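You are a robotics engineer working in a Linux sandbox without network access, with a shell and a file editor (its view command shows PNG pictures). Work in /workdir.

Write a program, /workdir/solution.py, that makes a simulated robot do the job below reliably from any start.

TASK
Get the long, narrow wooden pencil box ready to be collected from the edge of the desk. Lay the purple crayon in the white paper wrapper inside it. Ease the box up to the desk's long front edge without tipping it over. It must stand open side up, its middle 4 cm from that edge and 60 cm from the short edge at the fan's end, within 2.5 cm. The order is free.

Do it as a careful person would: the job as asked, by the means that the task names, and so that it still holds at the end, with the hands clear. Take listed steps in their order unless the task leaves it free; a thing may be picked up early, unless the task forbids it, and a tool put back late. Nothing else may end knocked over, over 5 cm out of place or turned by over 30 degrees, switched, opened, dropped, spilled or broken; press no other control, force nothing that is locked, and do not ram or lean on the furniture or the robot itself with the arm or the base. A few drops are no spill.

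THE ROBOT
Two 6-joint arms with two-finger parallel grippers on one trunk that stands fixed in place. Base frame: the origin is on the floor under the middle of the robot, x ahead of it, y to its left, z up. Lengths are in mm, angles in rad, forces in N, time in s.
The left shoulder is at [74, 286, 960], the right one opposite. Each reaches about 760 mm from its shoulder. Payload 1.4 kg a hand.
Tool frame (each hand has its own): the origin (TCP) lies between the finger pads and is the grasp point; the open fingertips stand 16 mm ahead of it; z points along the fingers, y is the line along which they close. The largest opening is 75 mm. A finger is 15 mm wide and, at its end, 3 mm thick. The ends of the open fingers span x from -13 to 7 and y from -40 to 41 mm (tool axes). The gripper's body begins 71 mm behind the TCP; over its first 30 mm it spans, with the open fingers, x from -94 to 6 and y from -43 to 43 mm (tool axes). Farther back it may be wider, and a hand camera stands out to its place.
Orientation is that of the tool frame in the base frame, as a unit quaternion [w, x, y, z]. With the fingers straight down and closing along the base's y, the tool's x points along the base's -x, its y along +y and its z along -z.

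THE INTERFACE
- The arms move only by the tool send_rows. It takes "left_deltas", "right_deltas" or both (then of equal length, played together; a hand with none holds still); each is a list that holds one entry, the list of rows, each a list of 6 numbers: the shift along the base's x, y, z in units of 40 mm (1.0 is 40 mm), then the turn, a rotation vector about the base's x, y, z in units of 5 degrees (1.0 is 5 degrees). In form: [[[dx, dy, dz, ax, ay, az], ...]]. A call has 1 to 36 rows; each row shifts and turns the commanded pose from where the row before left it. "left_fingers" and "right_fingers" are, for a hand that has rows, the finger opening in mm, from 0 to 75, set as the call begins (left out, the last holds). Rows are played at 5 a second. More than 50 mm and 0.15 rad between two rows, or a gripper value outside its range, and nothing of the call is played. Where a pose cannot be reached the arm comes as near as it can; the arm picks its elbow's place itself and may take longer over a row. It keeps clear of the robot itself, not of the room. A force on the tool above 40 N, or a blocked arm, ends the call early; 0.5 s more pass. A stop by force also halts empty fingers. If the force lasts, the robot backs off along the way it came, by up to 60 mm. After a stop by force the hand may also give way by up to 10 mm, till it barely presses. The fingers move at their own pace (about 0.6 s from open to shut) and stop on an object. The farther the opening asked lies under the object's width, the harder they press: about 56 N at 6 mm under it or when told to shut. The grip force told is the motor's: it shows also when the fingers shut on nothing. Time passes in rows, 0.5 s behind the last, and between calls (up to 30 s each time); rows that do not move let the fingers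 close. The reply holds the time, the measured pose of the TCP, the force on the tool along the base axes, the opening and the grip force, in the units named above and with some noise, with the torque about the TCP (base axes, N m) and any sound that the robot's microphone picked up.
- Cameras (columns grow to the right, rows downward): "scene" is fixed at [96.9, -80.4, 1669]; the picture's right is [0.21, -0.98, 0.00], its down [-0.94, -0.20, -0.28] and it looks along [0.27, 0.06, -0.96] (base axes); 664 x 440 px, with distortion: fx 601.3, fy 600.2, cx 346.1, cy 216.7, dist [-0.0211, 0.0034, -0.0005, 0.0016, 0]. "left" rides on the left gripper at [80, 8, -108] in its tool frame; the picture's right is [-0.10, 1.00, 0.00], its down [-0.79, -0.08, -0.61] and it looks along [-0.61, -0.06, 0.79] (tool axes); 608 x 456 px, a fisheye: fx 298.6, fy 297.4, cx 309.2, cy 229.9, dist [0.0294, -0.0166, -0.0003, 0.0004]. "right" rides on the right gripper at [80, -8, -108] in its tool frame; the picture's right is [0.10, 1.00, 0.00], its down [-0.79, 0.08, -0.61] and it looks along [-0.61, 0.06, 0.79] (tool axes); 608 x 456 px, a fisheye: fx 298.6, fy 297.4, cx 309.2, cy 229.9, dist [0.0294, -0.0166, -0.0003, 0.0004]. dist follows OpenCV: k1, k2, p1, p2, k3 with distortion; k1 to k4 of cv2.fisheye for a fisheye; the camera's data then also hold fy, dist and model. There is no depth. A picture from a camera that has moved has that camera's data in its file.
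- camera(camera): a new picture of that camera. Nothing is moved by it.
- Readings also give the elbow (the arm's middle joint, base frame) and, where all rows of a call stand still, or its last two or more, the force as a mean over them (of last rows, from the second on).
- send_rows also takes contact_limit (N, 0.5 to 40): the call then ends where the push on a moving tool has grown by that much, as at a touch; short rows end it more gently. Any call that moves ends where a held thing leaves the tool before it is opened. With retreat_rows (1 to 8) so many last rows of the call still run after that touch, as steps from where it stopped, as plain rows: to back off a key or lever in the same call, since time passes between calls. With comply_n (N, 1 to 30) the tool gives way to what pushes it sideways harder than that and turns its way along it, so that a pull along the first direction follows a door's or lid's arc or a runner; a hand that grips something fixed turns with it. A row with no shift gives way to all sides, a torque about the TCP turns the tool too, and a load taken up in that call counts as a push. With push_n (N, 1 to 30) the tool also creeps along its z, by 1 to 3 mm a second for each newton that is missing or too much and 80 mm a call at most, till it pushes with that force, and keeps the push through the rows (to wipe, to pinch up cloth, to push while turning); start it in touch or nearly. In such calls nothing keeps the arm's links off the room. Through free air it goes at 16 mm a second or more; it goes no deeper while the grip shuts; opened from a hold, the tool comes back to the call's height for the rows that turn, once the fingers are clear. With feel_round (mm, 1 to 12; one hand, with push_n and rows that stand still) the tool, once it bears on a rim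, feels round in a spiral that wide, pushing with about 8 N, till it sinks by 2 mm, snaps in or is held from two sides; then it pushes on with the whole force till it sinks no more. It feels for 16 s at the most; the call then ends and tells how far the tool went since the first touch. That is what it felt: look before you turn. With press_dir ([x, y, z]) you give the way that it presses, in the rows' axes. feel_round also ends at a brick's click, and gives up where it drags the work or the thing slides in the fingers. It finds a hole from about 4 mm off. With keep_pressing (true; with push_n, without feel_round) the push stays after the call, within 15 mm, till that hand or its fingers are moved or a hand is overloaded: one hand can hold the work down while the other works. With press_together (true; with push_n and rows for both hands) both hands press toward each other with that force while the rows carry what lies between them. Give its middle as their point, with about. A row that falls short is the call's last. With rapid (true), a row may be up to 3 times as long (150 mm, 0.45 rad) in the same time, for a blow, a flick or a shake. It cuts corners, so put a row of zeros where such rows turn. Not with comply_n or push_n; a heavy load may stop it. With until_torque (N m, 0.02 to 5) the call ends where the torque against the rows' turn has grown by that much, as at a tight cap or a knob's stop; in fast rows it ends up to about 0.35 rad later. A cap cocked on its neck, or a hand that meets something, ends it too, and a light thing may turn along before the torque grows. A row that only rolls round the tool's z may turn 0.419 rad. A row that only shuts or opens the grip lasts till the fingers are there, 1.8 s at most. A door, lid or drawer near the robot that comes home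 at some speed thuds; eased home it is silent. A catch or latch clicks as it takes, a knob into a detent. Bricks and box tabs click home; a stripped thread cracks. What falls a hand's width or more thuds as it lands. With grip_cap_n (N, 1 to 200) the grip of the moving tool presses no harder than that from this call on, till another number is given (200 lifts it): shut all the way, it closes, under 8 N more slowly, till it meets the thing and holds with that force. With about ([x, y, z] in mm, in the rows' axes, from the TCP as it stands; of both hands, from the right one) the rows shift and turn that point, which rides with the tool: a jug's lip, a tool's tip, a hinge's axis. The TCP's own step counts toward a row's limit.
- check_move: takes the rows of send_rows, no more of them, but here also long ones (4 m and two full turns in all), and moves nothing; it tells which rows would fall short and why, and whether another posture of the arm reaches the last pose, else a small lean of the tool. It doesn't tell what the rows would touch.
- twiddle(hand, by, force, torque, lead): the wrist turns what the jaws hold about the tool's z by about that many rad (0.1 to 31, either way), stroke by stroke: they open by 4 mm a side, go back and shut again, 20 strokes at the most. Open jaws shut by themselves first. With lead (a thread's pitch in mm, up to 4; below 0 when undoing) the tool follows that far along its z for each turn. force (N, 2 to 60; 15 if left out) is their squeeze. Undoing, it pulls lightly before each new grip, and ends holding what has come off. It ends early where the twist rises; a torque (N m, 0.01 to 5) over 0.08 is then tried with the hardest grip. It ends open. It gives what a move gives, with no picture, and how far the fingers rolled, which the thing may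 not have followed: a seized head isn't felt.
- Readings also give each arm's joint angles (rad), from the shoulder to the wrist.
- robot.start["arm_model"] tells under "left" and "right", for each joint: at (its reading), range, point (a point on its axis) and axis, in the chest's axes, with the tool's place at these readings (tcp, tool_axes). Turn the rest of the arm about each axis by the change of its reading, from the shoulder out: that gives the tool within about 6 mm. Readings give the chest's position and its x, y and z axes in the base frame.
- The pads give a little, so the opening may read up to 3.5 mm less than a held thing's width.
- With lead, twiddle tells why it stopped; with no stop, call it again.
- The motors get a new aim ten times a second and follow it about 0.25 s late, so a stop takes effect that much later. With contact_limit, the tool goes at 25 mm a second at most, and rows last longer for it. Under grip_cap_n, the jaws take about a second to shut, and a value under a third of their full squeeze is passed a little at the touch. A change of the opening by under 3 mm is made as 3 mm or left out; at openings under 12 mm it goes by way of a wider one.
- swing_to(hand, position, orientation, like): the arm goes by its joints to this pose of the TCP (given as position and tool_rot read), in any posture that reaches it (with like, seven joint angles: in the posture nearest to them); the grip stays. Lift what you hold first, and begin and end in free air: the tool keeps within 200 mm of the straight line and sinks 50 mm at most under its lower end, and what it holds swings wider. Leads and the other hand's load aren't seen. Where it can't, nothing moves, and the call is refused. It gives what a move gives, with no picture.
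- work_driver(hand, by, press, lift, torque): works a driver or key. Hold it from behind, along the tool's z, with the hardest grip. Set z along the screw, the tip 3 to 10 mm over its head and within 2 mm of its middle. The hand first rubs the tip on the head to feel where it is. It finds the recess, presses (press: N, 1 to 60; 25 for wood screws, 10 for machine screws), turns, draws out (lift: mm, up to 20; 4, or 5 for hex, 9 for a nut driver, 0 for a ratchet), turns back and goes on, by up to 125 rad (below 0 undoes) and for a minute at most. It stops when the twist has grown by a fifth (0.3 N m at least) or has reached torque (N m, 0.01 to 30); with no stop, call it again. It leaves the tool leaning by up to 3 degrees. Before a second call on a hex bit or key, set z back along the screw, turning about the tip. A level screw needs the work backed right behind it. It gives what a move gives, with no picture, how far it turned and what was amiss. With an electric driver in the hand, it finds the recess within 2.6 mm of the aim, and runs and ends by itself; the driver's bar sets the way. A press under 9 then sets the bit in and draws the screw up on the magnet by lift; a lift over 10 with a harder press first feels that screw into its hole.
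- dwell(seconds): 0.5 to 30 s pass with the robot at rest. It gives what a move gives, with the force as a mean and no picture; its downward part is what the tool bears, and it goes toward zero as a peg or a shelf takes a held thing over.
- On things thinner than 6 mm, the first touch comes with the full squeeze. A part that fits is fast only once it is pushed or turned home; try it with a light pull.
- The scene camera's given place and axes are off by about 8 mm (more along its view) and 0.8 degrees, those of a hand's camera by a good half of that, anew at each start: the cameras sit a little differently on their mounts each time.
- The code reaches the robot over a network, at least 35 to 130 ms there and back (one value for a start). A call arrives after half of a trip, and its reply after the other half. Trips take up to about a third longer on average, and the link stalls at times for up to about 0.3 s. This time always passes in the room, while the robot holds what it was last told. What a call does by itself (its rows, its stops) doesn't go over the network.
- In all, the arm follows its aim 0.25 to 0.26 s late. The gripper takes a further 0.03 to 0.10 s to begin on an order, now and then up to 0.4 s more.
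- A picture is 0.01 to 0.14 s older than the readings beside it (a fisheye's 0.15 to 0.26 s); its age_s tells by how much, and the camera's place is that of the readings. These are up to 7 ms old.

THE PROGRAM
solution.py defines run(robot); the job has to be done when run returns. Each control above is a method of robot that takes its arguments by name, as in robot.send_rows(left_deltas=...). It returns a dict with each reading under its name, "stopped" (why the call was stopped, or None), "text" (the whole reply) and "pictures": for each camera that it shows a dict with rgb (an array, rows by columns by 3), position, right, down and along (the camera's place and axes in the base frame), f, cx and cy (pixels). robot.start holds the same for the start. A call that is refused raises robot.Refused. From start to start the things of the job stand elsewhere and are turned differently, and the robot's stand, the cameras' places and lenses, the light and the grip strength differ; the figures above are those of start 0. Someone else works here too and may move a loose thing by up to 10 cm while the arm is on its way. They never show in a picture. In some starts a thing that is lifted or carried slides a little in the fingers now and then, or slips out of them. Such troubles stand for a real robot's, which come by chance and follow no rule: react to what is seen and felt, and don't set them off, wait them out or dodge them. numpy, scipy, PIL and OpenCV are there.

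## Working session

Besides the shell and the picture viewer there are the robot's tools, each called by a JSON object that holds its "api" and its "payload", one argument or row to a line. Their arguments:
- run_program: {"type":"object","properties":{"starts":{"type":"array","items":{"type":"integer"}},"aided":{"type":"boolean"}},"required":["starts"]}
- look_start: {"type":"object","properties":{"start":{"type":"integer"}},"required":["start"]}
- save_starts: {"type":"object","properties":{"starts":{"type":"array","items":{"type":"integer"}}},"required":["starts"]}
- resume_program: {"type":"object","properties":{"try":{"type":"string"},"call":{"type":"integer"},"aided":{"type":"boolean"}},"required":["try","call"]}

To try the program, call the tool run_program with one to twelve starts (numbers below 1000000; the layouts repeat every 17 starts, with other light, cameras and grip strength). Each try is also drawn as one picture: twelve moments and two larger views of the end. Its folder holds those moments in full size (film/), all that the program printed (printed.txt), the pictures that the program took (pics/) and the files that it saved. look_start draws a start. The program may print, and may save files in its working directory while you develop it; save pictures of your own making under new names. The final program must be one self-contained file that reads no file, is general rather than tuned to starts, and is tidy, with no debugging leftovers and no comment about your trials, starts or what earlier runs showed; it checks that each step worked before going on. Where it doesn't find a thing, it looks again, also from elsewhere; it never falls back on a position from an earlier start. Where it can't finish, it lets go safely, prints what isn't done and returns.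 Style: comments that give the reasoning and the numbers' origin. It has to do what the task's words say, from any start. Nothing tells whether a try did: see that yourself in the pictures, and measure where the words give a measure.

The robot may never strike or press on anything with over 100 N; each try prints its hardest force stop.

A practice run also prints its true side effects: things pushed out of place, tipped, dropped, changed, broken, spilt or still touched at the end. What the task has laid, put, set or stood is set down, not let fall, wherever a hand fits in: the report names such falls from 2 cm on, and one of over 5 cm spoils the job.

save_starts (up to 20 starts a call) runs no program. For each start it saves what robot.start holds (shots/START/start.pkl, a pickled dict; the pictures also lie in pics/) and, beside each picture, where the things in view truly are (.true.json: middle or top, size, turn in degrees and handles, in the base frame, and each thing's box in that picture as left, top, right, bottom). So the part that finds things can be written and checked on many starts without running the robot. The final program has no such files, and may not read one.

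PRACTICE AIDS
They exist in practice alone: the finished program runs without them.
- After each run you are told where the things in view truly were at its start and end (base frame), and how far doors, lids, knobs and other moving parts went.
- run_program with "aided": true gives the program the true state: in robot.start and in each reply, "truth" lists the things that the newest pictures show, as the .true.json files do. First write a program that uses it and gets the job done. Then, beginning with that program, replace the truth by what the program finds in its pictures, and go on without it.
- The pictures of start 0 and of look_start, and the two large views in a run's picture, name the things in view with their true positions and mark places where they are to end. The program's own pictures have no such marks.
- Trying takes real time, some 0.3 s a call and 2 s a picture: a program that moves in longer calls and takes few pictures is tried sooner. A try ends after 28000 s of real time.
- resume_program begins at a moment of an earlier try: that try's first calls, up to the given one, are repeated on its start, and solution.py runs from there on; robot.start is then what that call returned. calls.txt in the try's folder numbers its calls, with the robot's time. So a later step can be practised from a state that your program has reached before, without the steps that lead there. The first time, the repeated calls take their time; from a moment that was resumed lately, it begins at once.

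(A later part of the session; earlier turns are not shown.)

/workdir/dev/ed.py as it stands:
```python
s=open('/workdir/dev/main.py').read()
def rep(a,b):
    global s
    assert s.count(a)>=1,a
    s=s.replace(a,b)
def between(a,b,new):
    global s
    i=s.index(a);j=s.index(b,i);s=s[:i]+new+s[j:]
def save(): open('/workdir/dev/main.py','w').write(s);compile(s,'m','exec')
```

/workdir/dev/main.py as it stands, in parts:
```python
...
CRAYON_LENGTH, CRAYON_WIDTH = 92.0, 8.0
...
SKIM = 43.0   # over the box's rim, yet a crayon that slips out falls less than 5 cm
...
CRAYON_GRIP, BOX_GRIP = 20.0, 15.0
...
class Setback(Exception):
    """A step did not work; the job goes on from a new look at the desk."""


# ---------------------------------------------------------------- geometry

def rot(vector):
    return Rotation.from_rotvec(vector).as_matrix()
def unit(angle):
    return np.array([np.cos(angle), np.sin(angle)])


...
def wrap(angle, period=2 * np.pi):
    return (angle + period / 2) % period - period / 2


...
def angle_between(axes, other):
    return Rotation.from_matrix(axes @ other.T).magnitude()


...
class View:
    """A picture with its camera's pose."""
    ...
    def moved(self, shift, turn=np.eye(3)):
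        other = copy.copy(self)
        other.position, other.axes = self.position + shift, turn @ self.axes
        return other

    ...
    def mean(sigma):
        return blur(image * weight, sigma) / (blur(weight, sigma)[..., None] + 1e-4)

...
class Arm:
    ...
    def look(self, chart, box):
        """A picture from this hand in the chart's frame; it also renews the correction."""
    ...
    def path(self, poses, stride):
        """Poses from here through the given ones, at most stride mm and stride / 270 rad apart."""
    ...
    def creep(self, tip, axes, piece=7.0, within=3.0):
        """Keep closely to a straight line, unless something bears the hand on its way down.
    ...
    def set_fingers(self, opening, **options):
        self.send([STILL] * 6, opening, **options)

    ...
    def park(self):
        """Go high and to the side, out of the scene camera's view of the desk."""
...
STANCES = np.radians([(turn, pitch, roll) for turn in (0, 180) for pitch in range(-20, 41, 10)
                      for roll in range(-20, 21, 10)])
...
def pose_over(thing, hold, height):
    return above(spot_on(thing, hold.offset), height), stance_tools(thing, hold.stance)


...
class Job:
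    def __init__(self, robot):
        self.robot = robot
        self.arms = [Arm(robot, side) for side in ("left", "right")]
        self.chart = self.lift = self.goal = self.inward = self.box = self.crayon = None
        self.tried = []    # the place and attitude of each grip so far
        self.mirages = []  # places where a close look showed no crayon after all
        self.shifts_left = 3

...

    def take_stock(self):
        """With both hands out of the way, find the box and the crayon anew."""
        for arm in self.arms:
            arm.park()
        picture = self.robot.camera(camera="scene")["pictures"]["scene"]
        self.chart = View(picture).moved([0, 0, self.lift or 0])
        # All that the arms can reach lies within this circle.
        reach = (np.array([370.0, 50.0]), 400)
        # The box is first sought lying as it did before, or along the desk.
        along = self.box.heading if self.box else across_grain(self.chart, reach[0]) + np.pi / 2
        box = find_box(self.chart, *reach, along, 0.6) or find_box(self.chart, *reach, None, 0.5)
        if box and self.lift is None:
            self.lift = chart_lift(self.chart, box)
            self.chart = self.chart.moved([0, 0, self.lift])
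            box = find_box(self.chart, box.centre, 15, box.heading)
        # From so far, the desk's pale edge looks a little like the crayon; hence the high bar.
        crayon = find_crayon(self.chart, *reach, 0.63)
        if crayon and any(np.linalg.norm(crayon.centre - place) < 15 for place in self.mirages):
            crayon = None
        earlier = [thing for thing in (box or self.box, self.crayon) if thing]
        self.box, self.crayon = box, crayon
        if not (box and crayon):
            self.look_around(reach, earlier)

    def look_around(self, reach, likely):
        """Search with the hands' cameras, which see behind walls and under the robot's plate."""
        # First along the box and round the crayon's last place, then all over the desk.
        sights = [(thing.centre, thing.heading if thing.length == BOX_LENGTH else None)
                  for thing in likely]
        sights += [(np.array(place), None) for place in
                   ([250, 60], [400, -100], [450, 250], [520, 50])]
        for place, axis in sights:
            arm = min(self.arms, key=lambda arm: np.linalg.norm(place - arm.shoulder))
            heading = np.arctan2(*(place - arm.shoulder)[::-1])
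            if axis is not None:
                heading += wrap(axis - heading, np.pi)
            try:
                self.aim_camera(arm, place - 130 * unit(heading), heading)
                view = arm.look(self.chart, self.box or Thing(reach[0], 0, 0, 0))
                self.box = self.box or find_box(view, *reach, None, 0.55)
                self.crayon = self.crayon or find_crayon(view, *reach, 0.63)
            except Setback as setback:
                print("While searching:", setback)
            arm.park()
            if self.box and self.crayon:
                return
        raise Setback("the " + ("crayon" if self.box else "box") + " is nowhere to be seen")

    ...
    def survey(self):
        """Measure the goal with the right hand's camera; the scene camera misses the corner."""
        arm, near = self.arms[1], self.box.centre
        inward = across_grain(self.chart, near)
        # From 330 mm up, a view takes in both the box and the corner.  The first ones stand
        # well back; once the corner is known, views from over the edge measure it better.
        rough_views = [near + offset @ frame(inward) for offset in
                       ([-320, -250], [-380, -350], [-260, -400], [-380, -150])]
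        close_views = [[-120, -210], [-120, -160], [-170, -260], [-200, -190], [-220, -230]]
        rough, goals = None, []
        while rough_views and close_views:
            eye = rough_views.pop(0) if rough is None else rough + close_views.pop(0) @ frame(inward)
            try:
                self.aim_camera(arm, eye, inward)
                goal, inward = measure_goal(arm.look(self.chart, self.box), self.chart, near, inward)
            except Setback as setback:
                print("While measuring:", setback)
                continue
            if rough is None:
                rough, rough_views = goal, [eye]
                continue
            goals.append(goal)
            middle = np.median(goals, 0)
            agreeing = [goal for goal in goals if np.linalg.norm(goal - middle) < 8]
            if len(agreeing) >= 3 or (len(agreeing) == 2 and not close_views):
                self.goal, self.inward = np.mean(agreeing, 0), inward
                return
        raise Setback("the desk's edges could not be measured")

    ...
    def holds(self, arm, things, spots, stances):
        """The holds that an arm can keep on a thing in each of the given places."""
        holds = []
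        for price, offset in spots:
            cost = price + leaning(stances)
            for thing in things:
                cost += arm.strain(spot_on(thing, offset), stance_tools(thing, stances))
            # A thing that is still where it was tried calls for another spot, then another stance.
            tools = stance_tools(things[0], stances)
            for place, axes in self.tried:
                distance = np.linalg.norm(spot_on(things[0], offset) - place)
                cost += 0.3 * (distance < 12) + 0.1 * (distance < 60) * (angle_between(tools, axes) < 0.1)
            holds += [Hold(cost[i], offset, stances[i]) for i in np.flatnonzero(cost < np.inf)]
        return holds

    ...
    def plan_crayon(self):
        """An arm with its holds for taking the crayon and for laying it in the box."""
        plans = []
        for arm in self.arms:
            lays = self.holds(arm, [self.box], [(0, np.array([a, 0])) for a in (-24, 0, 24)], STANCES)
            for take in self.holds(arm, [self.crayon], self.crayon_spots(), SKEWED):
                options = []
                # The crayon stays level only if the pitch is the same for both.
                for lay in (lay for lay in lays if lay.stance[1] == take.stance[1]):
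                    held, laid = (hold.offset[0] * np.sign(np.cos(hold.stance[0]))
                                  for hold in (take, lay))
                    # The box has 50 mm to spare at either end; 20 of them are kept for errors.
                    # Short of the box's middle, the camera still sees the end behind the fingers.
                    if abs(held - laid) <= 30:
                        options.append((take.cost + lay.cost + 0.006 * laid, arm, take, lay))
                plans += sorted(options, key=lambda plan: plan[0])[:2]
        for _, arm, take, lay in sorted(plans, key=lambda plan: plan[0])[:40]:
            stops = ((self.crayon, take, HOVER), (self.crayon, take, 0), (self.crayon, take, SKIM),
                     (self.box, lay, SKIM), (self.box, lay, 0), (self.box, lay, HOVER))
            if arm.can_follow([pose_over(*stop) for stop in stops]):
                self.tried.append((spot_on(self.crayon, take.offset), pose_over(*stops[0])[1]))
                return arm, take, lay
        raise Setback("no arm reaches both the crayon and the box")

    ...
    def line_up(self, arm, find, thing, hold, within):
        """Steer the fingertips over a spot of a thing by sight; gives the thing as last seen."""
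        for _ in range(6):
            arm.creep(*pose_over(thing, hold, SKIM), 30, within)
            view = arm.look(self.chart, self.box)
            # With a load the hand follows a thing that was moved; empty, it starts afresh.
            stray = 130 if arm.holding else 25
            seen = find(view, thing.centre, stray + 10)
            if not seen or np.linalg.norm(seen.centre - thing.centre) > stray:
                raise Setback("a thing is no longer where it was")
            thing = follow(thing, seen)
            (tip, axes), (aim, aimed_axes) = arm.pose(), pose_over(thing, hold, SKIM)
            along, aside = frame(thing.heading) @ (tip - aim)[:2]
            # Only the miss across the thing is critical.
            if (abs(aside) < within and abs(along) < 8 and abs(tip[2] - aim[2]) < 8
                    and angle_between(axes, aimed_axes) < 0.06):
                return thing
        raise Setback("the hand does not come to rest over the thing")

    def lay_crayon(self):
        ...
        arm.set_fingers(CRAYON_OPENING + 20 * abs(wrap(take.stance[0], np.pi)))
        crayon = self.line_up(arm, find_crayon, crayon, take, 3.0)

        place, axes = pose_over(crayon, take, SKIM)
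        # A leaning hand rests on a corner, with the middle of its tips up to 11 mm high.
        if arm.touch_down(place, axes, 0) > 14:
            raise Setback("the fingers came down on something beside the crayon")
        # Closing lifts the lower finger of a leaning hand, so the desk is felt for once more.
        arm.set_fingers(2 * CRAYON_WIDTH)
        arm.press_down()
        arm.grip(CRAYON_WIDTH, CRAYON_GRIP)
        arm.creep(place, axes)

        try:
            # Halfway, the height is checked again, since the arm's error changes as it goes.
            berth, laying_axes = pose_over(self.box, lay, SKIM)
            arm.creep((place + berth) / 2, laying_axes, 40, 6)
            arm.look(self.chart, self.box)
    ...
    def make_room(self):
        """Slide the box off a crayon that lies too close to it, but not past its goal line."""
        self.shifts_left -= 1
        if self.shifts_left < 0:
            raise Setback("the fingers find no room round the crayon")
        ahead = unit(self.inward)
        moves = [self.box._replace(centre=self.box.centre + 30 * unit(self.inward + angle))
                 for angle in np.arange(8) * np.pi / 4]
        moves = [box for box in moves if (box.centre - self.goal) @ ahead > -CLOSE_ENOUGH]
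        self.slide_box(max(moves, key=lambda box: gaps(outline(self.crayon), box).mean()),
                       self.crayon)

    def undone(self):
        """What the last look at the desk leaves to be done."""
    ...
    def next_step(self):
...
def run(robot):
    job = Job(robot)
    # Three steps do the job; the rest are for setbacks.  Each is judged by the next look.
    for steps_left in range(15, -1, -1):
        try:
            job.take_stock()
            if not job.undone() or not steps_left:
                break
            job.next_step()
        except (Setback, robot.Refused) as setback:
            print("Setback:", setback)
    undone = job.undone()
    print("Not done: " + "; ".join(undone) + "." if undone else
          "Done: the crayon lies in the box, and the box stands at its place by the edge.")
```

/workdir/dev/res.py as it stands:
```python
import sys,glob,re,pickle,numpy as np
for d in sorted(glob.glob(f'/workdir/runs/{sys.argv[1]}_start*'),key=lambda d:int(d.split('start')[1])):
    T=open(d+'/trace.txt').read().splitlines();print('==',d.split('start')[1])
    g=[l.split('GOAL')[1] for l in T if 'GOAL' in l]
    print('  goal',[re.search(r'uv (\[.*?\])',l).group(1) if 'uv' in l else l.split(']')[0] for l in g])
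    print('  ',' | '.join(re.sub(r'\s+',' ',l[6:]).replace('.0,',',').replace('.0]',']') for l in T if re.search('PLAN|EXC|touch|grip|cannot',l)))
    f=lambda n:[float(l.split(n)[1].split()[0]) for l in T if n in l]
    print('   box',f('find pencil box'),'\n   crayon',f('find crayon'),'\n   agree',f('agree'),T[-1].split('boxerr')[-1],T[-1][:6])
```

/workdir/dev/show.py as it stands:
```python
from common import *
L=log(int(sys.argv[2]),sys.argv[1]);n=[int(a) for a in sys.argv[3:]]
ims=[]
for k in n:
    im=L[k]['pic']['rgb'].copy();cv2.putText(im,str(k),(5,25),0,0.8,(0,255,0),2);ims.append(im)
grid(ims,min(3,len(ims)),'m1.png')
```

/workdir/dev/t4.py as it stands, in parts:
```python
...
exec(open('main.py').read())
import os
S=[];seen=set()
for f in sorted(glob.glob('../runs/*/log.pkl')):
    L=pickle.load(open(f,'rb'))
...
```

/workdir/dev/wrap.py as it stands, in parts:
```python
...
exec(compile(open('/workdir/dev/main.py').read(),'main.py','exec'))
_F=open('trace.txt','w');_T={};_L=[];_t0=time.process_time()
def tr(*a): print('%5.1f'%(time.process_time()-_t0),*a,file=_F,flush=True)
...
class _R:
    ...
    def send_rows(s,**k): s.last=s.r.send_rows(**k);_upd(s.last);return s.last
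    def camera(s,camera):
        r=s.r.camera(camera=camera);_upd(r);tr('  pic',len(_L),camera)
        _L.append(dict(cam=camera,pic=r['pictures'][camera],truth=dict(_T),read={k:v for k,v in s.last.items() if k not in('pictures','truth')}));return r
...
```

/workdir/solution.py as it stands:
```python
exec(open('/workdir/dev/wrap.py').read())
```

```bash
cd /workdir/dev; awk '/PLAN crayon/{p++} p{print} /nowhere/{exit}' ../runs/013_start22/trace.txt | cut -c1-170 | head -90; python3 show.py 013 22 6 8 9 10 12 13
```

```text
 25.0 PLAN crayon right ([210.0, -20.0, 0.0], [-28.0, 0.0]) [180.0, -20.0, 0.0] [0 0]
 25.0       r t48 n24 aim [195.4, 150.0, 95.0] [-26.0, -20.0, 0.0] err [0.4, -1.5, 3.9] [0.2, -0.5, -0.1] F[-2.6, -5.4, 0.3] o75.1 
 25.0   pic 6 right
 25.2    mount [12.3, 0.8, 0.0] 0.90
 28.0    reg doubt 1.0 agree 0.13 [-22.9, 12.6, 3.8] [0.9, 0.7, -1.3]
 30.5    reg doubt 1.5 agree 0.13 [-24.2, 13.4, 2.7] [0.8, 0.4, -1.3]
 30.5 EXC Setback("the hand's picture does not match the desk")
 30.5       r t58 n24 aim [250.0, -480.0, 225.0] [-0.0, -0.0, 0.0] err [-4.4, 1.9, -3.7] [-0.8, 0.7, -0.3] F[-1.9, 2.8, -1.8] o75.1 
 30.5   pic 7 scene
 31.0    find pencil box 0.92 [346.2, 38.5] 134.7 vs truth [-9.8, -8.5] -0.3
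 34.2    find crayon 0.97 [179.7, 173.2] 124.0 vs truth [-12.3, -8.8] 0.0
 34.2 STOCK lift 7.132258064516123 ['the crayon is not in the box', 'the box is not at its place by the edge'] boxerr [124.1, 50.0]
 34.4   cannot follow right
 34.4   cannot follow right
 34.4   cannot follow right
 34.4   cannot follow right
 34.4   cannot follow right
 34.4 PLAN crayon right ([210.0, -20.0, 0.0], [-28.0, 0.0]) [180.0, -20.0, 0.0] [0 0]
 34.4       r t68 n24 aim [195.4, 150.0, 95.0] [-26.0, -20.0, 0.0] err [3.8, -1.2, 4.7] [0.6, -1.0, 0.4] F[-3.3, -5.6, -0.1] o75.1 
 34.4   pic 8 right
 34.6    mount [12.3, 0.8, -0.5] 0.90
 37.0    reg doubt 1.0 agree 0.16 [-21.9, 9.3, 2.7] [1.3, 0.4, -1.3]
 37.0   look shift [-23.3, 11.5, 2.1] turn [1.3, 0.4, -1.3] h 101.8
 37.2    find crayon 0.97 [171.7, 184.1] 123.0 vs truth [-20.3, 2.1] -1.0
 37.2       r t73 n6 still h 101.8 F[-1.0, -2.5, 0.8] o41.0 
 37.2       r t74 n2 aim [181.4, 160.9, 72.4] [-27.2, -20.2, 0.9] err [-2.0, 3.1, 2.5] [0.3, 0.2, 0.0] F[-1.8, -0.5, 1.9] o41.0 
 37.2       r t75 n3 aim [187.0, 160.7, 43.0] [-27.0, -20.0, 0.0] err [-1.0, -1.1, 1.2] [0.2, 0.5, -0.1] F[-3.7, -3.2, 2.1] o41.0 
 37.2   pic 9 right
 38.8    reg doubt 0.4 agree 0.26 [1.6, -5.5, -2.3] [-0.2, 0.0, 0.1]
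 38.8   look shift [-21.7, 5.7, -0.2] turn [1.1, 0.5, -1.2] h 41.9
 39.1    find crayon 0.98 [176.3, 178.8] 124.0 vs truth [-15.7, -3.2] 0.0
 39.1       r t78 n1 aim [191.9, 155.6, 43.0] [-26.0, -20.0, 0.0] err [-1.7, -1.6, -3.0] [-0.5, 0.2, -0.0] F[-3.8, -4.8, -0.1] o41.0 
 39.1       r t78 n1 aim [191.9, 155.6, 43.0] [-26.0, -20.0, 0.0] err [0.6, -0.2, -2.5] [-0.1, -0.0, -0.1] F[-3.3, -3.1, 0.5] o41.0 
 39.1   pic 10 right
 40.6    reg doubt 0.4 agree 0.32 [2.1, -3.8, -1.5] [0.1, -0.3, -0.0]
 40.6   look shift [-18.9, 2.1, -1.5] turn [1.2, 0.2, -1.2] h 39.1
 40.8    find crayon 0.98 [179.7, 175.8] 124.0 vs truth [-12.3, -6.2] 0.0
 40.8       r t81 n2 aim [195.4, 152.0, 32.5] [-26.1, -19.7, 0.1] err [1.3, 2.0, 5.7] [0.5, -0.3, -0.0] F[-0.4, 0.0, 1.2] o41.0 
 40.8       r t82 n4 aim [195.4, 152.1, 25.9] [-26.1, -19.8, 0.0] err [0.6, 0.7, 0.3] [0.3, -0.3, 0.0] F[-3.1, -3.2, 1.9] o41.0 
 40.8       r t84 n2 aim [195.4, 152.3, 19.3] [-26.0, -19.9, 0.0] err [-0.4, -1.0, -2.3] [-0.3, 0.1, 0.1] F[-0.8, 0.2, 0.7] o41.0 
 40.8       r t84 n2 aim [195.4, 152.4, 12.6] [-26.0, -19.9, 0.0] err [-1.1, -1.6, -1.1] [-0.8, 0.2, 0.0] F[-3.0, -5.1, 0.9] o41.0 
 40.8       r t85 n2 aim [195.3, 152.6, 6.0] [-26.0, -20.0, 0.0] err [1.9, 2.8, 2.9] [0.6, -0.6, 0.1] F[-0.3, 1.0, 1.1] o41.0 
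 40.8       r t86 n2 aim [195.3, 152.6, 6.0] [-26.0, -20.0, 0.0] err [1.1, 0.0, -1.2] [0.3, 0.1, 0.2] F[-1.0, 1.9, 1.8] o41.0 
 40.8       r t88 n7 still h 4.4 F[-1.2, -1.5, 4.3] o41.0 
 40.8   touch h 4.4 F[-1.2, -1.5, 4.3]
 40.8       r t90 n6 still h 4.1 F[-0.7, -2.2, 4.6] o16.2 
 40.8       r t92 n7 still h 4.1 F[-0.4, -2.3, 5.7] o16.2 
 40.8       r t95 n6 still h 4.3 F[-3.2, -5.8, 5.3] o0.0 
 40.8 EXC Setback('the grip missed')
 40.8       r t97 n6 still h 5.0 F[-1.0, -0.3, -0.8] o18.0 
 40.8       r t98 n2 aim [190.1, 145.8, 11.4] [-25.6, -21.6, -1.6] err [0.2, 1.6, -6.8] [0.1, -0.2, 0.1] F[-2.7, -4.1, 2.8] o17.8 
 40.8       r t100 n4 aim [190.3, 146.1, 17.7] [-25.6, -21.6, -1.5] err [0.9, 0.4, -12.8] [0.0, -0.1, -0.0] F[-1.2, -2.3, -1.2] o18.0 
 40.8       r t101 n6 aim [190.5, 146.4, 24.0] [-25.6, -21.6, -1.4] err [0.9, -0.2, -5.6] [-0.3, -0.1, -0.1] F[-0.3, 0.6, -1.3] o18.0 
 40.8       r t103 n4 aim [190.8, 146.7, 30.3] [-25.7, -21.5, -1.4] err [1.0, -0.4, 1.6] [0.0, -0.4, -0.1] F[6.2, 8.9, -1.2] o18.0 
 40.8       r t104 n2 aim [191.0, 147.0, 36.7] [-25.7, -21.5, -1.3] err [1.0, -1.4, -3.1] [-0.2, -0.2, -0.1] F[-0.6, -1.6, -2.3] o18.0 
 40.8       r t105 n3 aim [191.2, 147.3, 43.0] [-25.7, -21.4, -1.2] err [0.5, -0.5, -0.6] [-0.2, -0.2, -0.2] F[0.1, 0.2, -2.5] o18.0 
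 40.8       r t106 n4 aim [191.2, 147.3, 95.0] [-25.7, -21.4, -1.2] err [1.7, 1.1, 1.9] [0.3, -0.3, -0.2] F[-0.5, -0.2, -1.9] o18.0 
 40.8       r t112 n24 aim [250.0, -480.0, 225.0] [-0.0, -0.0, 0.0] err [-2.0, 3.2, 7.8] [-0.1, 0.2, 0.5] F[-1.6, 1.7, -2.2] o74.5 
 40.8   pic 11 scene
 41.4    find pencil box 0.92 [346.2, 38.5] 134.7 vs truth [-9.8, -8.5] -0.3
 44.4    find crayon 0.23 [677.3, 314.5] 185.0 vs truth [533.3, 208.5] 6.0
 44.5       l t119 n17 aim [325.3, 59.6, 221.8] [-45.3, 10.0, 0.0] err [-1.7, -2.1, -0.4] [-0.9, 0.3, -0.4] F[-3.1, 3.7, -3.3] o75.1 
 44.5   pic 12 left
 44.7    mount [-2.0, -2.2, 2.9] 0.84
 49.7    reg doubt 1.0 agree 0.35 [-6.5, -1.5, 2.6] [1.0, 3.9, 2.7]
 49.7   look shift [-10.5, 3.2, -2.9] turn [1.0, 3.9, 2.7] h 218.5
 52.6    find crayon 0.24 [133.2, 59.6] 281.0 vs truth [-10.8, -46.4] -78.0
 52.6       l t131 n17 aim [250.0, 480.0, 225.0] [-0.0, -0.0, 0.0] err [0.9, -0.7, -0.4] [0.5, 0.1, 0.0] F[-2.4, -2.3, -2.3] o75.1 
 52.7       l t134 n12 aim [159.3, 194.8, 221.8] [-46.6, 10.0, 0.0] err [-0.8, 1.9, 1.1] [-0.2, 0.6, -0.3] F[-0.2, 0.7, 0.2] o75.1 
 52.7   pic 13 left
 52.9    mount [-2.2, -2.5, 4.3] 0.57
 58.9    reg doubt 1.0 agree 0.21 [-11.9, -2.1, 0.9] [0.9, 3.4, 2.7]
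 58.9   look shift [-15.0, 2.5, -3.9] turn [0.9, 3.4, 2.7] h 219.0
 62.2    find crayon 0.36 [129.6, 308.2] 63.0 vs truth [-14.4, 202.2] 64.0
 62.2       l t146 n12 aim [250.0, 480.0, 225.0] [-0.0, -0.0, 0.0] err [2.5, -1.9, -2.2] [0.5, -0.3, -0.3] F[-3.3, -2.4, -3.1] o75.1 
 62.2       l t150 n16 aim [231.6, 83.3, 221.8] [-51.6, 10.0, 0.0] err [-2.7, 1.2, 1.1] [0.2, 0.6, 0.5] F[-0.6, 0.7, -0.3] o75.1 
 62.2   pic 14 left
 62.5    mount [-2.2, -2.5, 2.4] 0.88
 68.4    reg doubt 1.0 agree 0.29 [-9.2, -0.4, 1.7] [1.7, 3.3, 2.7]
 68.4   look shift [-12.1, 5.5, -3.7] turn [1.7, 3.3, 2.7] h 219.2
 71.7    find crayon 0.44 [679.4, 307.7] 25.0 vs truth [535.4, 201.7] 26.0
 71.7       l t163 n16 aim [250.0, 480.0, 225.0] [-0.0, -0.0, 0.0] err [2.1, -0.8, 0.2] [0.6, -0.6, 0.1] F[-2.2, -3.3, -2.6] o75.1 
 71.8       r t167 n15 aim [374.4, -115.0, 221.8] [30.5, 10.0, 0.0] err [-0.3, -1.8, 1.6] [0.7, 0.3, 0.1] F[-4.4, -2.6, -2.8] o74.5 
 71.8   pic 15 right
 72.0    mount [12.1, 0.8, -0.1] 0.90
 76.7    reg doubt 1.0 agree 0.34 [-19.1, -3.0, -3.8] [1.9, -2.5, -1.2]
 76.7   look shift [-13.2, -1.6, 2.5] turn [1.9, -2.5, -1.2] h 225.9
 80.0    find crayon 0.40 [281.6, 134.9] 47.0 vs truth [137.6, 28.9] 48.0
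 80.0       r t179 n15 aim [250.0, -480.0, 225.0] [-0.0, -0.0, 0.0] err [1.2, 4.0, -0.6] [0.0, -0.1, 0.3] F[-2.0, 2.3, -2.1] o74.5 
 80.0       l t182 n12 aim [420.6, 253.8, 221.8] [-7.3, 10.0, 0.0] err [-0.9, -0.8, 1.0] [-0.4, 0.1, -0.3] F[-1.1, 0.4, -0.4] o75.1 
```

View /workdir/dev/m1.png

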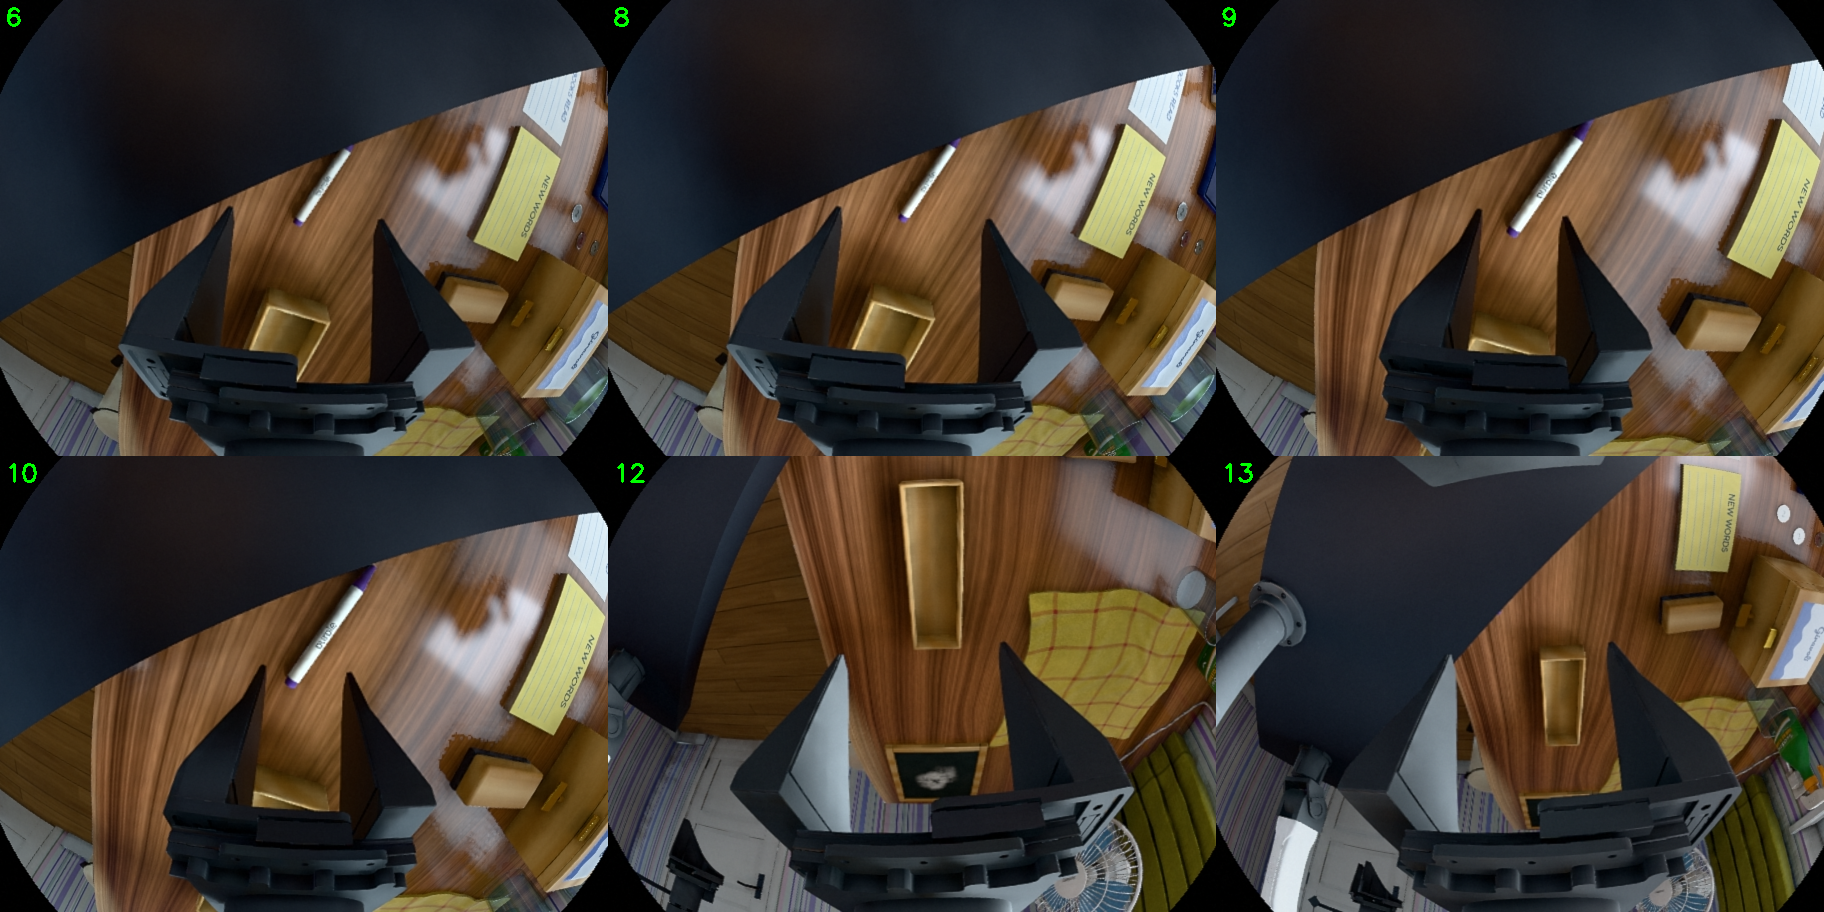

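```bash
cd /workdir; cat > dev/probe.py <<'E'
def run(robot):
    S=[[[0]*6]]
    for cap,to in ((200,16),(20,16),(4,16),(20,0),(7,0),(4,0),(2,0)):
        r=robot.send_rows(left_deltas=[[[0]*6]*4],left_fingers=42,grip_cap_n=200);t=r['time']
        r=robot.send_rows(left_deltas=S,left_fingers=to,grip_cap_n=cap)
        r2=robot.send_rows(left_deltas=S)
        print(cap,to,round(r['time']-t,2),r['left_opening'],round(r2['time']-t,2),r2['left_opening'])
    print(r['text'])
E
echo "exec(open('/workdir/dev/probe.py').read())" > solution.py
cd dev; python3 - <<'E'
import glob,re,numpy as np
for d in sorted(glob.glob('../runs/008*')+glob.glob('../runs/01[23]*')):
    T=open(d+'/trace.txt').read().splitlines();f=lambda l:np.array(eval(l[l.index('['):l.index(']')+1]))
    off=[f(l[l.index('vs truth'):]) for l in T if 'find pencil' in l][1]
    sv=[];rest=[];pl=0
    for l in T:
        if 'PLAN' in l: pl=1
        if ' pic ' in l: cam=l.split()[-1]
        if 'look shift' in l: (rest if pl else sv).append((cam,f(l)[:2]))
    g=lambda A,c:np.round(np.mean([s for k,s in A if k==c],0)) if any(k==c for k,s in A) else None
    print(d[8:],'chart',off,'survey',g(sv,'right'),'left',g(rest[:5],'left'),'right',g(rest,'right'))
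E
```

```text
008_start1 chart [-4.  -0.9] survey [-4. -3.] left [-3. 10.] right None
008_start10 chart [ 5.5 -0.6] survey [ 9. -1.] left [5. 8.] right [ 14. -11.]
008_start2 chart [3.9 9.5] survey [-0.  8.] left [ 6. 15.] right None
008_start5 chart [-6.1 -6. ] survey [-11.  -6.] left None right None
008_start6 chart [ 2.8 -4.9] survey [ 2. -3.] left [ 6. -7.] right [ 6. -9.]
008_start9 chart [-9.4 -4.3] survey [-20.  -7.] left [-7. -4.] right [ -8. -22.]
012_start12 chart [ 0.4 12.3] survey [2. 8.] left [-1.  8.] right None
012_start2 chart [3.9 9.5] survey [-0.  8.] left [ 5. 14.] right [ 4. -3.]
012_start4 chart [-3.5 -2.4] survey [0. 1.] left [-3.  3.] right None
012_start5 chart [-6.1 -6. ] survey [-10.  -6.] left [-5.  8.] right [-10.   0.]
013_start19 chart [10.8  9.5] survey [10.  6.] left [11. 15.] right [11. -2.]
013_start22 chart [-9.9 -8.5] survey [-9. -6.] left [-13.   3.] right [-15.   0.]
013_start3 chart [4.7 7.3] survey [7. 9.] left [5. 9.] right None
013_start39 chart [  5.2 -16.5] survey [  4. -12.] left [ 5. -5.] right None
```

{"api": "run_program", "payload": {
  "starts": [2],
  "aided": true
}}

```text
start 2: the program ran to its end; ended at 35 s after 21 calls; force stops 0; side effects: none; picture: runs/014_start2/film.png
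truly, at the start (base frame, mm): crayon middle [551.0, 123.0, 764.0], turned 116.0 degrees; pencil box top [519.0, -52.0, 764.0], turned 90.0 degrees; pencil box middle [519.0, -52.0, 775.0], turned 90.0 degrees; walnut desk top [820.0, 220.0, 760.0], turned 0.0 degrees
truly, at the end (base frame, mm): crayon middle [551.0, 123.0, 764.0], turned 116.0 degrees; pencil box top [519.0, -52.0, 764.0], turned 90.0 degrees; pencil box middle [519.0, -52.0, 775.0], turned 90.0 degrees; walnut desk top [820.0, 220.0, 760.0], turned 0.0 degrees
200 16 1.2 16.0 2.0 16.0
20 16 2.2 18.0 3.0 15.0
4 16 2.2 15.0 3.0 15.0
20 0 3.0 0.0 3.8 0.0
7 0 3.2 0.0 4.0 0.0
4 0 3.2 0.0 4.0 0.0
2 0 3.0 0.0 3.8 0.0
time: 34.4
left_position: [271.7, 449.2, 1015.3]
left_tool_rot: [0.001, -0.001, 1.0, 0.007]
left_force: [-0.1, -0.1, 0.1]
left_mean force: [0.08, 0.08, 0.08]
left_torque: [0.01, 0.02, -0.03]
left_opening: 0.0
left_gripper_force: 0.1
left_joint angles: [-0.524, 0.091, 0.0, 1.588, 1.454, 1.581, -0.52]
left_elbow: [98.1, 322.1, 1223.1]
right_position: [300.8, -143.3, 1005.3]
right_tool_rot: [0.001, 0.001, 1.0, 0.005]
right_force: [0.0, 0.9, 0.4]
right_mean force: [0.25, -0.11, -0.05]
right_torque: [0.03, 0.0, -0.03]
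right_opening: 75.1
right_gripper_force: 0.1
right_joint angles: [0.499, 0.199, 0.0, 1.504, 1.429, 1.562, 0.501]
right_elbow: [122.9, -265.2, 1219.0]
left joints allow a turn about the tool's z of: [1.571, -2.793]
chest position: [-0.2, -0.1, 960.1]
chest axes: [[1.0, 0.0, 0.0], [0.0, 1.0, 0.0], [0.0, 0.0, 1.0]]
```

```bash
cd /workdir/dev; python3 - <<'E'
from ed import *
rep('''    """A step did not work; the job goes on from a new look at the desk."""
''','''    """A step did not work; the job goes on from a new look at the desk."""


class DeadEnd(Setback):
    """A setback that will hardly be different next time."""
''')
rep('raise Setback("no arm reaches','raise DeadEnd("no arm reaches')
rep('raise Setback("the " + ("crayon"','raise DeadEnd("the " + ("crayon"')
rep('raise Setback("the fingers find no room','raise DeadEnd("the fingers find no room')
rep('raise Setback("the desk\'s edges could not','raise DeadEnd("the desk\'s edges could not')
between('''def run(robot):''','''    undone = job.undone()''','''def run(robot):
    job, dead_ends = Job(robot), 0
    # Three steps do the job; the rest are for setbacks.  Each is judged by the next look.
    for steps_left in range(15, -1, -1):
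        try:
            job.take_stock()
            if not job.undone() or not steps_left:
                break
            job.next_step()
        except (Setback, robot.Refused) as setback:
            print("Setback:", setback)
            dead_ends += isinstance(setback, DeadEnd)
            if dead_ends == 4:
                break
    try:
        job.clear_hands()
    except (Setback, robot.Refused) as setback:
        print("While clearing the hands:", setback)
''')
rep('''    def take_stock(self):
        """With both hands out of the way, find the box and the crayon anew."""
        for arm in self.arms:
            arm.park()
        picture = self.robot.camera(camera="scene")["pictures"]["scene"]
        self.chart = View(picture).moved([0, 0, self.lift or 0])
''','''    def clear_hands(self):
        for arm in self.arms:
            arm.park()

    def take_stock(self):
        """With both hands out of the way, find the box and the crayon anew."""
        self.clear_hands()
        picture = self.robot.camera(camera="scene")["pictures"]["scene"]
        self.chart = View(picture).moved([*self.drift, self.lift or 0])
''')
rep('''        self.tried = []    #''','''        self.drift = np.zeros(2)  # with lift, the correction to the scene camera's stated place
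        self.tried = []    #''')
between('''        earlier = [thing for''','''            arm = min(self.arms''','''        self.box, self.crayon = box, crayon
        if not (box and crayon):
            self.look_around(reach)

    def look_around(self, reach):
        """Search with the hands' cameras, which see behind walls and under the robot's plate."""
        # First along the box, then along the plate's edge, then out over the desk.
        sights = [self.box[:2]] if self.box else []
        sights += [(np.array(place), axis) for place, axis in (
            ([290, 170], np.pi / 2), ([290, -90], np.pi / 2), ([450, 250], 0), ([480, -50], 0))]
        for place, axis in sights:
''')
rep('''            heading = np.arctan2(*(place - arm.shoulder)[::-1])
            if axis is not None:
                heading += wrap(axis - heading, np.pi)
''','''            heading = axis if unit(axis) @ (place - arm.shoulder) > 0 else axis + np.pi
''')
rep('''        rough, goals = None, []
''','''        rough, goals, shifts = None, [], []
''')
rep('''            if rough is None:
                rough, rough_views = goal, [eye]''','''            shifts.append(arm.shift[:2])
            if rough is None:
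                rough, rough_views = goal, [eye]''')
rep('''                self.goal, self.inward = np.mean(agreeing, 0), inward
''','''                # What the arm's corrections have in common is the scene camera's own error.
                self.drift = -np.median(shifts, 0)
                self.goal, self.inward = np.mean(agreeing, 0) + self.drift, inward
''')
rep('''cost += 0.3 * (distance < 12) + 0.1 * (distance < 60) * (angle_between(tools, axes) < 0.1)''','''alike = angle_between(tools, axes) < 0.1
                cost += 0.2 * (distance < 12) + 0.25 * (distance < 45) * alike''')
rep('''        for _ in range(6):
            arm.creep(*pose_over(thing, hold, SKIM), 30, within)''','''        # The fingers have room for over twice the miss that is aimed for.
        for leniency in np.linspace(1, 2, 6):
            arm.creep(*pose_over(thing, hold, SKIM), 30, within)''')
rep('''            if (abs(aside) < within and abs(along) < 8 and abs(tip[2] - aim[2]) < 8
                    and angle_between(axes, aimed_axes) < 0.06):
''','''            misses = abs(aside) / within, abs(along) / 6, angle_between(axes, aimed_axes) / 0.06
            if max(misses) < leniency and abs(tip[2] - aim[2]) < 8:
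''')
rep('''        arm.set_fingers(2 * CRAYON_WIDTH)
''','''        # The cap makes the fingers close slowly, lest they flick the crayon away.
        arm.set_fingers(2 * CRAYON_WIDTH, grip_cap_n=CRAYON_GRIP)
''')
save()
w=open('wrap.py').read()
w=w.replace("_F=open(","import os\nif os.path.exists('/workdir/dev/force.py'): exec(open('/workdir/dev/force.py').read())\n_F=open(")
open('wrap.py','w').write(w)
open('force.py','w').write("SKEWED=np.vstack([STANCES+np.radians([s,0,0]) for s in (-30,30)])\n")
E
cd ..; echo "exec(open('/workdir/dev/wrap.py').read())" > solution.py
```

```text
(no output)
```

{"api": "run_program", "payload": {
  "starts": [22,39],
  "aided": true
}}

```text
start 22: the program ran to its end; ended at 209 s after 124 calls; force stops 0; side effects: none; picture: runs/015_start22/film.png
truly, at the start (base frame, mm): crayon middle [192.0, 182.0, 764.0], turned 124.0 degrees; pencil box top [356.0, 47.0, 764.0], turned 135.0 degrees; pencil box middle [356.0, 47.0, 775.0], turned 135.0 degrees; walnut desk top [318.0, 417.0, 760.0], turned 45.0 degrees; felt board eraser middle [364.0, 279.0, 776.0], turned 53.0 degrees; winding key middle [409.0, 338.0, 796.0], turned to -0.0 degrees (shut 0.0, open 1440.0); music box lid middle [459.0, 388.0, 850.0], turned to -0.0 degrees (shut 0.0, open 100.0); notepad middle [283.0, 368.0, 764.0], turned -43.0 degrees; music box middle [460.0, 389.0, 797.0], turned 45.0 degrees; coin middle [347.0, 474.0, 761.0], turned 45.0 degrees; coin middle [393.0, 484.0, 761.0], turned 75.0 degrees; reading record card middle [180.0, 470.0, 760.0], turned -45.0 degrees; tumbler middle [622.0, 311.0, 806.0], turned -45.0 degrees; coin middle [424.0, 523.0, 761.0], turned 105.0 degrees; ink pad middle [321.0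, 576.0, 767.0], turned 45.0 degrees; water jug middle [658.0, 474.0, 865.0], turned 45.0 degrees
truly, at the end (base frame, mm): crayon middle [283.0, -59.0, 768.0], turned 134.0 degrees; pencil box top [307.0, -75.0, 764.0], turned 134.0 degrees; pencil box middle [307.0, -75.0, 775.0], turned 134.0 degrees; walnut desk top [318.0, 417.0, 760.0], turned 45.0 degrees; reading record card middle [180.0, 470.0, 760.0], turned -45.0 degrees; coin middle [347.0, 474.0, 761.0], turned 45.0 degrees; notepad middle [283.0, 368.0, 764.0], turned -43.0 degrees; ink pad middle [321.0, 576.0, 767.0], turned 45.0 degrees; music box lid middle [459.0, 388.0, 850.0], turned to -0.0 degrees (shut 0.0, open 100.0); coin middle [393.0, 484.0, 761.0], turned 75.0 degrees; winding key middle [409.0, 338.0, 796.0], turned to -0.0 degrees (shut 0.0, open 1440.0); coin middle [424.0, 523.0, 761.0], turned 105.0 degrees; music box middle [460.0, 389.0, 797.0], turned 45.0 degrees; felt board eraser middle [364.0, 279.0, 776.0], turned 53.0 degrees; money box middle [502.0, 629.0, 800.0], turned 45.0 degrees; water jug middle [658.0, 474.0, 865.0], turned 45.0 degrees
truly, parts that move: winding key turns from 0 (shut) to 1440 (open) degrees: -0 at the start, -0 to -0 on the way, -0 at the end; music box lid turns from 0 (shut) to 100 (open) degrees: -0 at the start, -0 to -0 on the way, -0 at the end; ink pad lid turns from 0 (shut) to 180 (open) degrees: 180 at the start, 180 to 180 on the way, 180 at the end
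Done: the crayon lies in the box, and the box stands at its place by the edge.

start 39: the program ran to its end; ended at 211 s after 122 calls; force stops 0; side effects: none; picture: runs/015_start39/film.png
truly, at the start (base frame, mm): crayon middle [192.0, 182.0, 764.0], turned 124.0 degrees; pencil box top [356.0, 47.0, 764.0], turned 135.0 degrees; pencil box middle [356.0, 47.0, 775.0], turned 135.0 degrees; walnut desk top [318.0, 417.0, 760.0], turned 45.0 degrees; felt board eraser middle [364.0, 279.0, 776.0], turned 53.0 degrees; winding key middle [409.0, 338.0, 796.0], turned to -0.0 degrees (shut 0.0, open 1440.0); music box lid middle [459.0, 388.0, 850.0], turned to -0.0 degrees (shut 0.0, open 100.0); notepad middle [283.0, 368.0, 764.0], turned -43.0 degrees; music box middle [460.0, 389.0, 797.0], turned 45.0 degrees; coin middle [347.0, 474.0, 761.0], turned 45.0 degrees; tumbler middle [622.0, 311.0, 806.0], turned -45.0 degrees; coin middle [393.0, 484.0, 761.0], turned 75.0 degrees; reading record card middle [180.0, 470.0, 760.0], turned -45.0 degrees; coin middle [424.0, 523.0, 761.0], turned 105.0 degrees; checked duster middle [686.0, 108.0, 763.0], its own corners [[680.0, -139.0, 763.0], [914.0, 89.0, 764.0], [696.0, 331.0, 765.0], [463.0, 103.0, 764.0]], 100% lying open; water jug middle [658.0, 474.0, 865.0], turned 45.0 degrees
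truly, at the end (base frame, mm): crayon middle [293.0, -49.0, 768.0], turned 135.0 degrees; pencil box top [310.0, -78.0, 764.0], turned 134.0 degrees; pencil box middle [310.0, -78.0, 775.0], turned 134.0 degrees; walnut desk top [318.0, 417.0, 760.0], turned 45.0 degrees; reading record card middle [180.0, 470.0, 760.0], turned -45.0 degrees; rubber stamp middle [205.0, 601.0, 799.0], turned -33.0 degrees; coin middle [347.0, 474.0, 761.0], turned 45.0 degrees; notepad middle [283.0, 368.0, 764.0], turned -43.0 degrees; music box lid middle [459.0, 388.0, 850.0], turned to -0.0 degrees (shut 0.0, open 100.0); winding key middle [409.0, 338.0, 796.0], turned to -0.0 degrees (shut 0.0, open 1440.0); music box middle [460.0, 389.0, 797.0], turned 45.0 degrees; felt board eraser middle [364.0, 279.0, 776.0], turned 53.0 degrees; coloured pencil middle [82.0, 598.0, 763.0], turned -135.0 degrees; coloured pencil middle [68.0, 648.0, 763.0], turned -127.0 degrees; money box middle [502.0, 629.0, 800.0], turned 45.0 degrees; coloured pencil middle [29.0, 665.0, 763.0], turned -138.0 degrees
truly, parts that move: winding key turns from 0 (shut) to 1440 (open) degrees: -0 at the start, -0 to -0 on the way, -0 at the end; music box lid turns from 0 (shut) to 100 (open) degrees: -0 at the start, -0 to -0 on the way, -0 at the end; ink pad lid turns from 0 (shut) to 180 (open) degrees: 180 at the start, 180 to 180 on the way, 180 at the end
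Done: the crayon lies in the box, and the box stands at its place by the edge.
```

```bash
cd /workdir/dev; python3 res.py 015 | cut -c1-700
```

```text
== 22
  goal ['[2.1, 17.1]', '[0.7, 3.5]', '[0.8, 3.0]', '[0.8, 1.4]']
   PLAN crayon right ([210, -20, 0], [-28, 0]) [180, -20, 0] [0 0] |  touch h 3.8 F[-0.4, -1.4, 3.8] |  grip o 7.0 h 3.7 |  touch h 7.5 F[-0.6, -1.1, 3.8] | PLAN slide left [180, 10, 0] [0 0] |  grip o 59.8 h 7.3 |  touch h 10.5 F[0.7, 3.2, 7.2] | PLAN slide left [180, 10, 0] [0 0] |  grip o 59.8 h 7.8 |  touch h 8.4 F[3.8, -2.6, 5.5]
   box [0.92, 0.92, 0.92, 0.58, 0.92, 0.71, 0.69, 0.89, 0.67, 0.65, 0.65, 0.88] 
   crayon [0.97, 0.97, 0.98, 0.98, 0.98, 0.95, 0.97] 
   agree [0.22, 0.33, 0.35, 0.3, 0.2, 0.32, 0.23, 0.38, 0.51, 0.44, 0.31, 0.28, 0.28]  [3.7, -2.7]  53.5 
== 39
  goal ['[1.6, -3.6]', '[1.7, -2.3]', '[1.6, 1.1]', '[2.0, -9.2]']
   PLAN crayon right ([210, -20, 0], [-28, 0]) [180, -20, 0] [0 0] |  touch h 0.9 F[0.1, 0.1, 4.3] |  grip o 7.0 h 0.7 |  touch h 7.3 F[-1.3, -1.7, 2.7] | PLAN slide left [180, 10, 0] [0 0] |  grip o 59.8 h 9.5 |  touch h 12.1 F[3.2, 0.5, 7.7] | PLAN slide left [180, 10, 0] [0 0] |  grip o 59.8 h 7.0 |  touch h 6.7 F[-1, 0.7, 4.2]
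   box [0.84, 0.92, 0.92, 0.52, 0.91, 0.71, 0.71, 0.86, 0.59, 0.59, 0.85] 
   crayon [0.89, 0.89, 0.95, 0.96, 0.96, 0.95, 0.81, 0.92] 
   agree [0.32, 0.42, 0.4, 0.36, 0.23, 0.23, 0.23, 0.29, 0.43, 0.62, 0.53, 0.56, 0.54]  [3.7, -0.5]  53.0 
```

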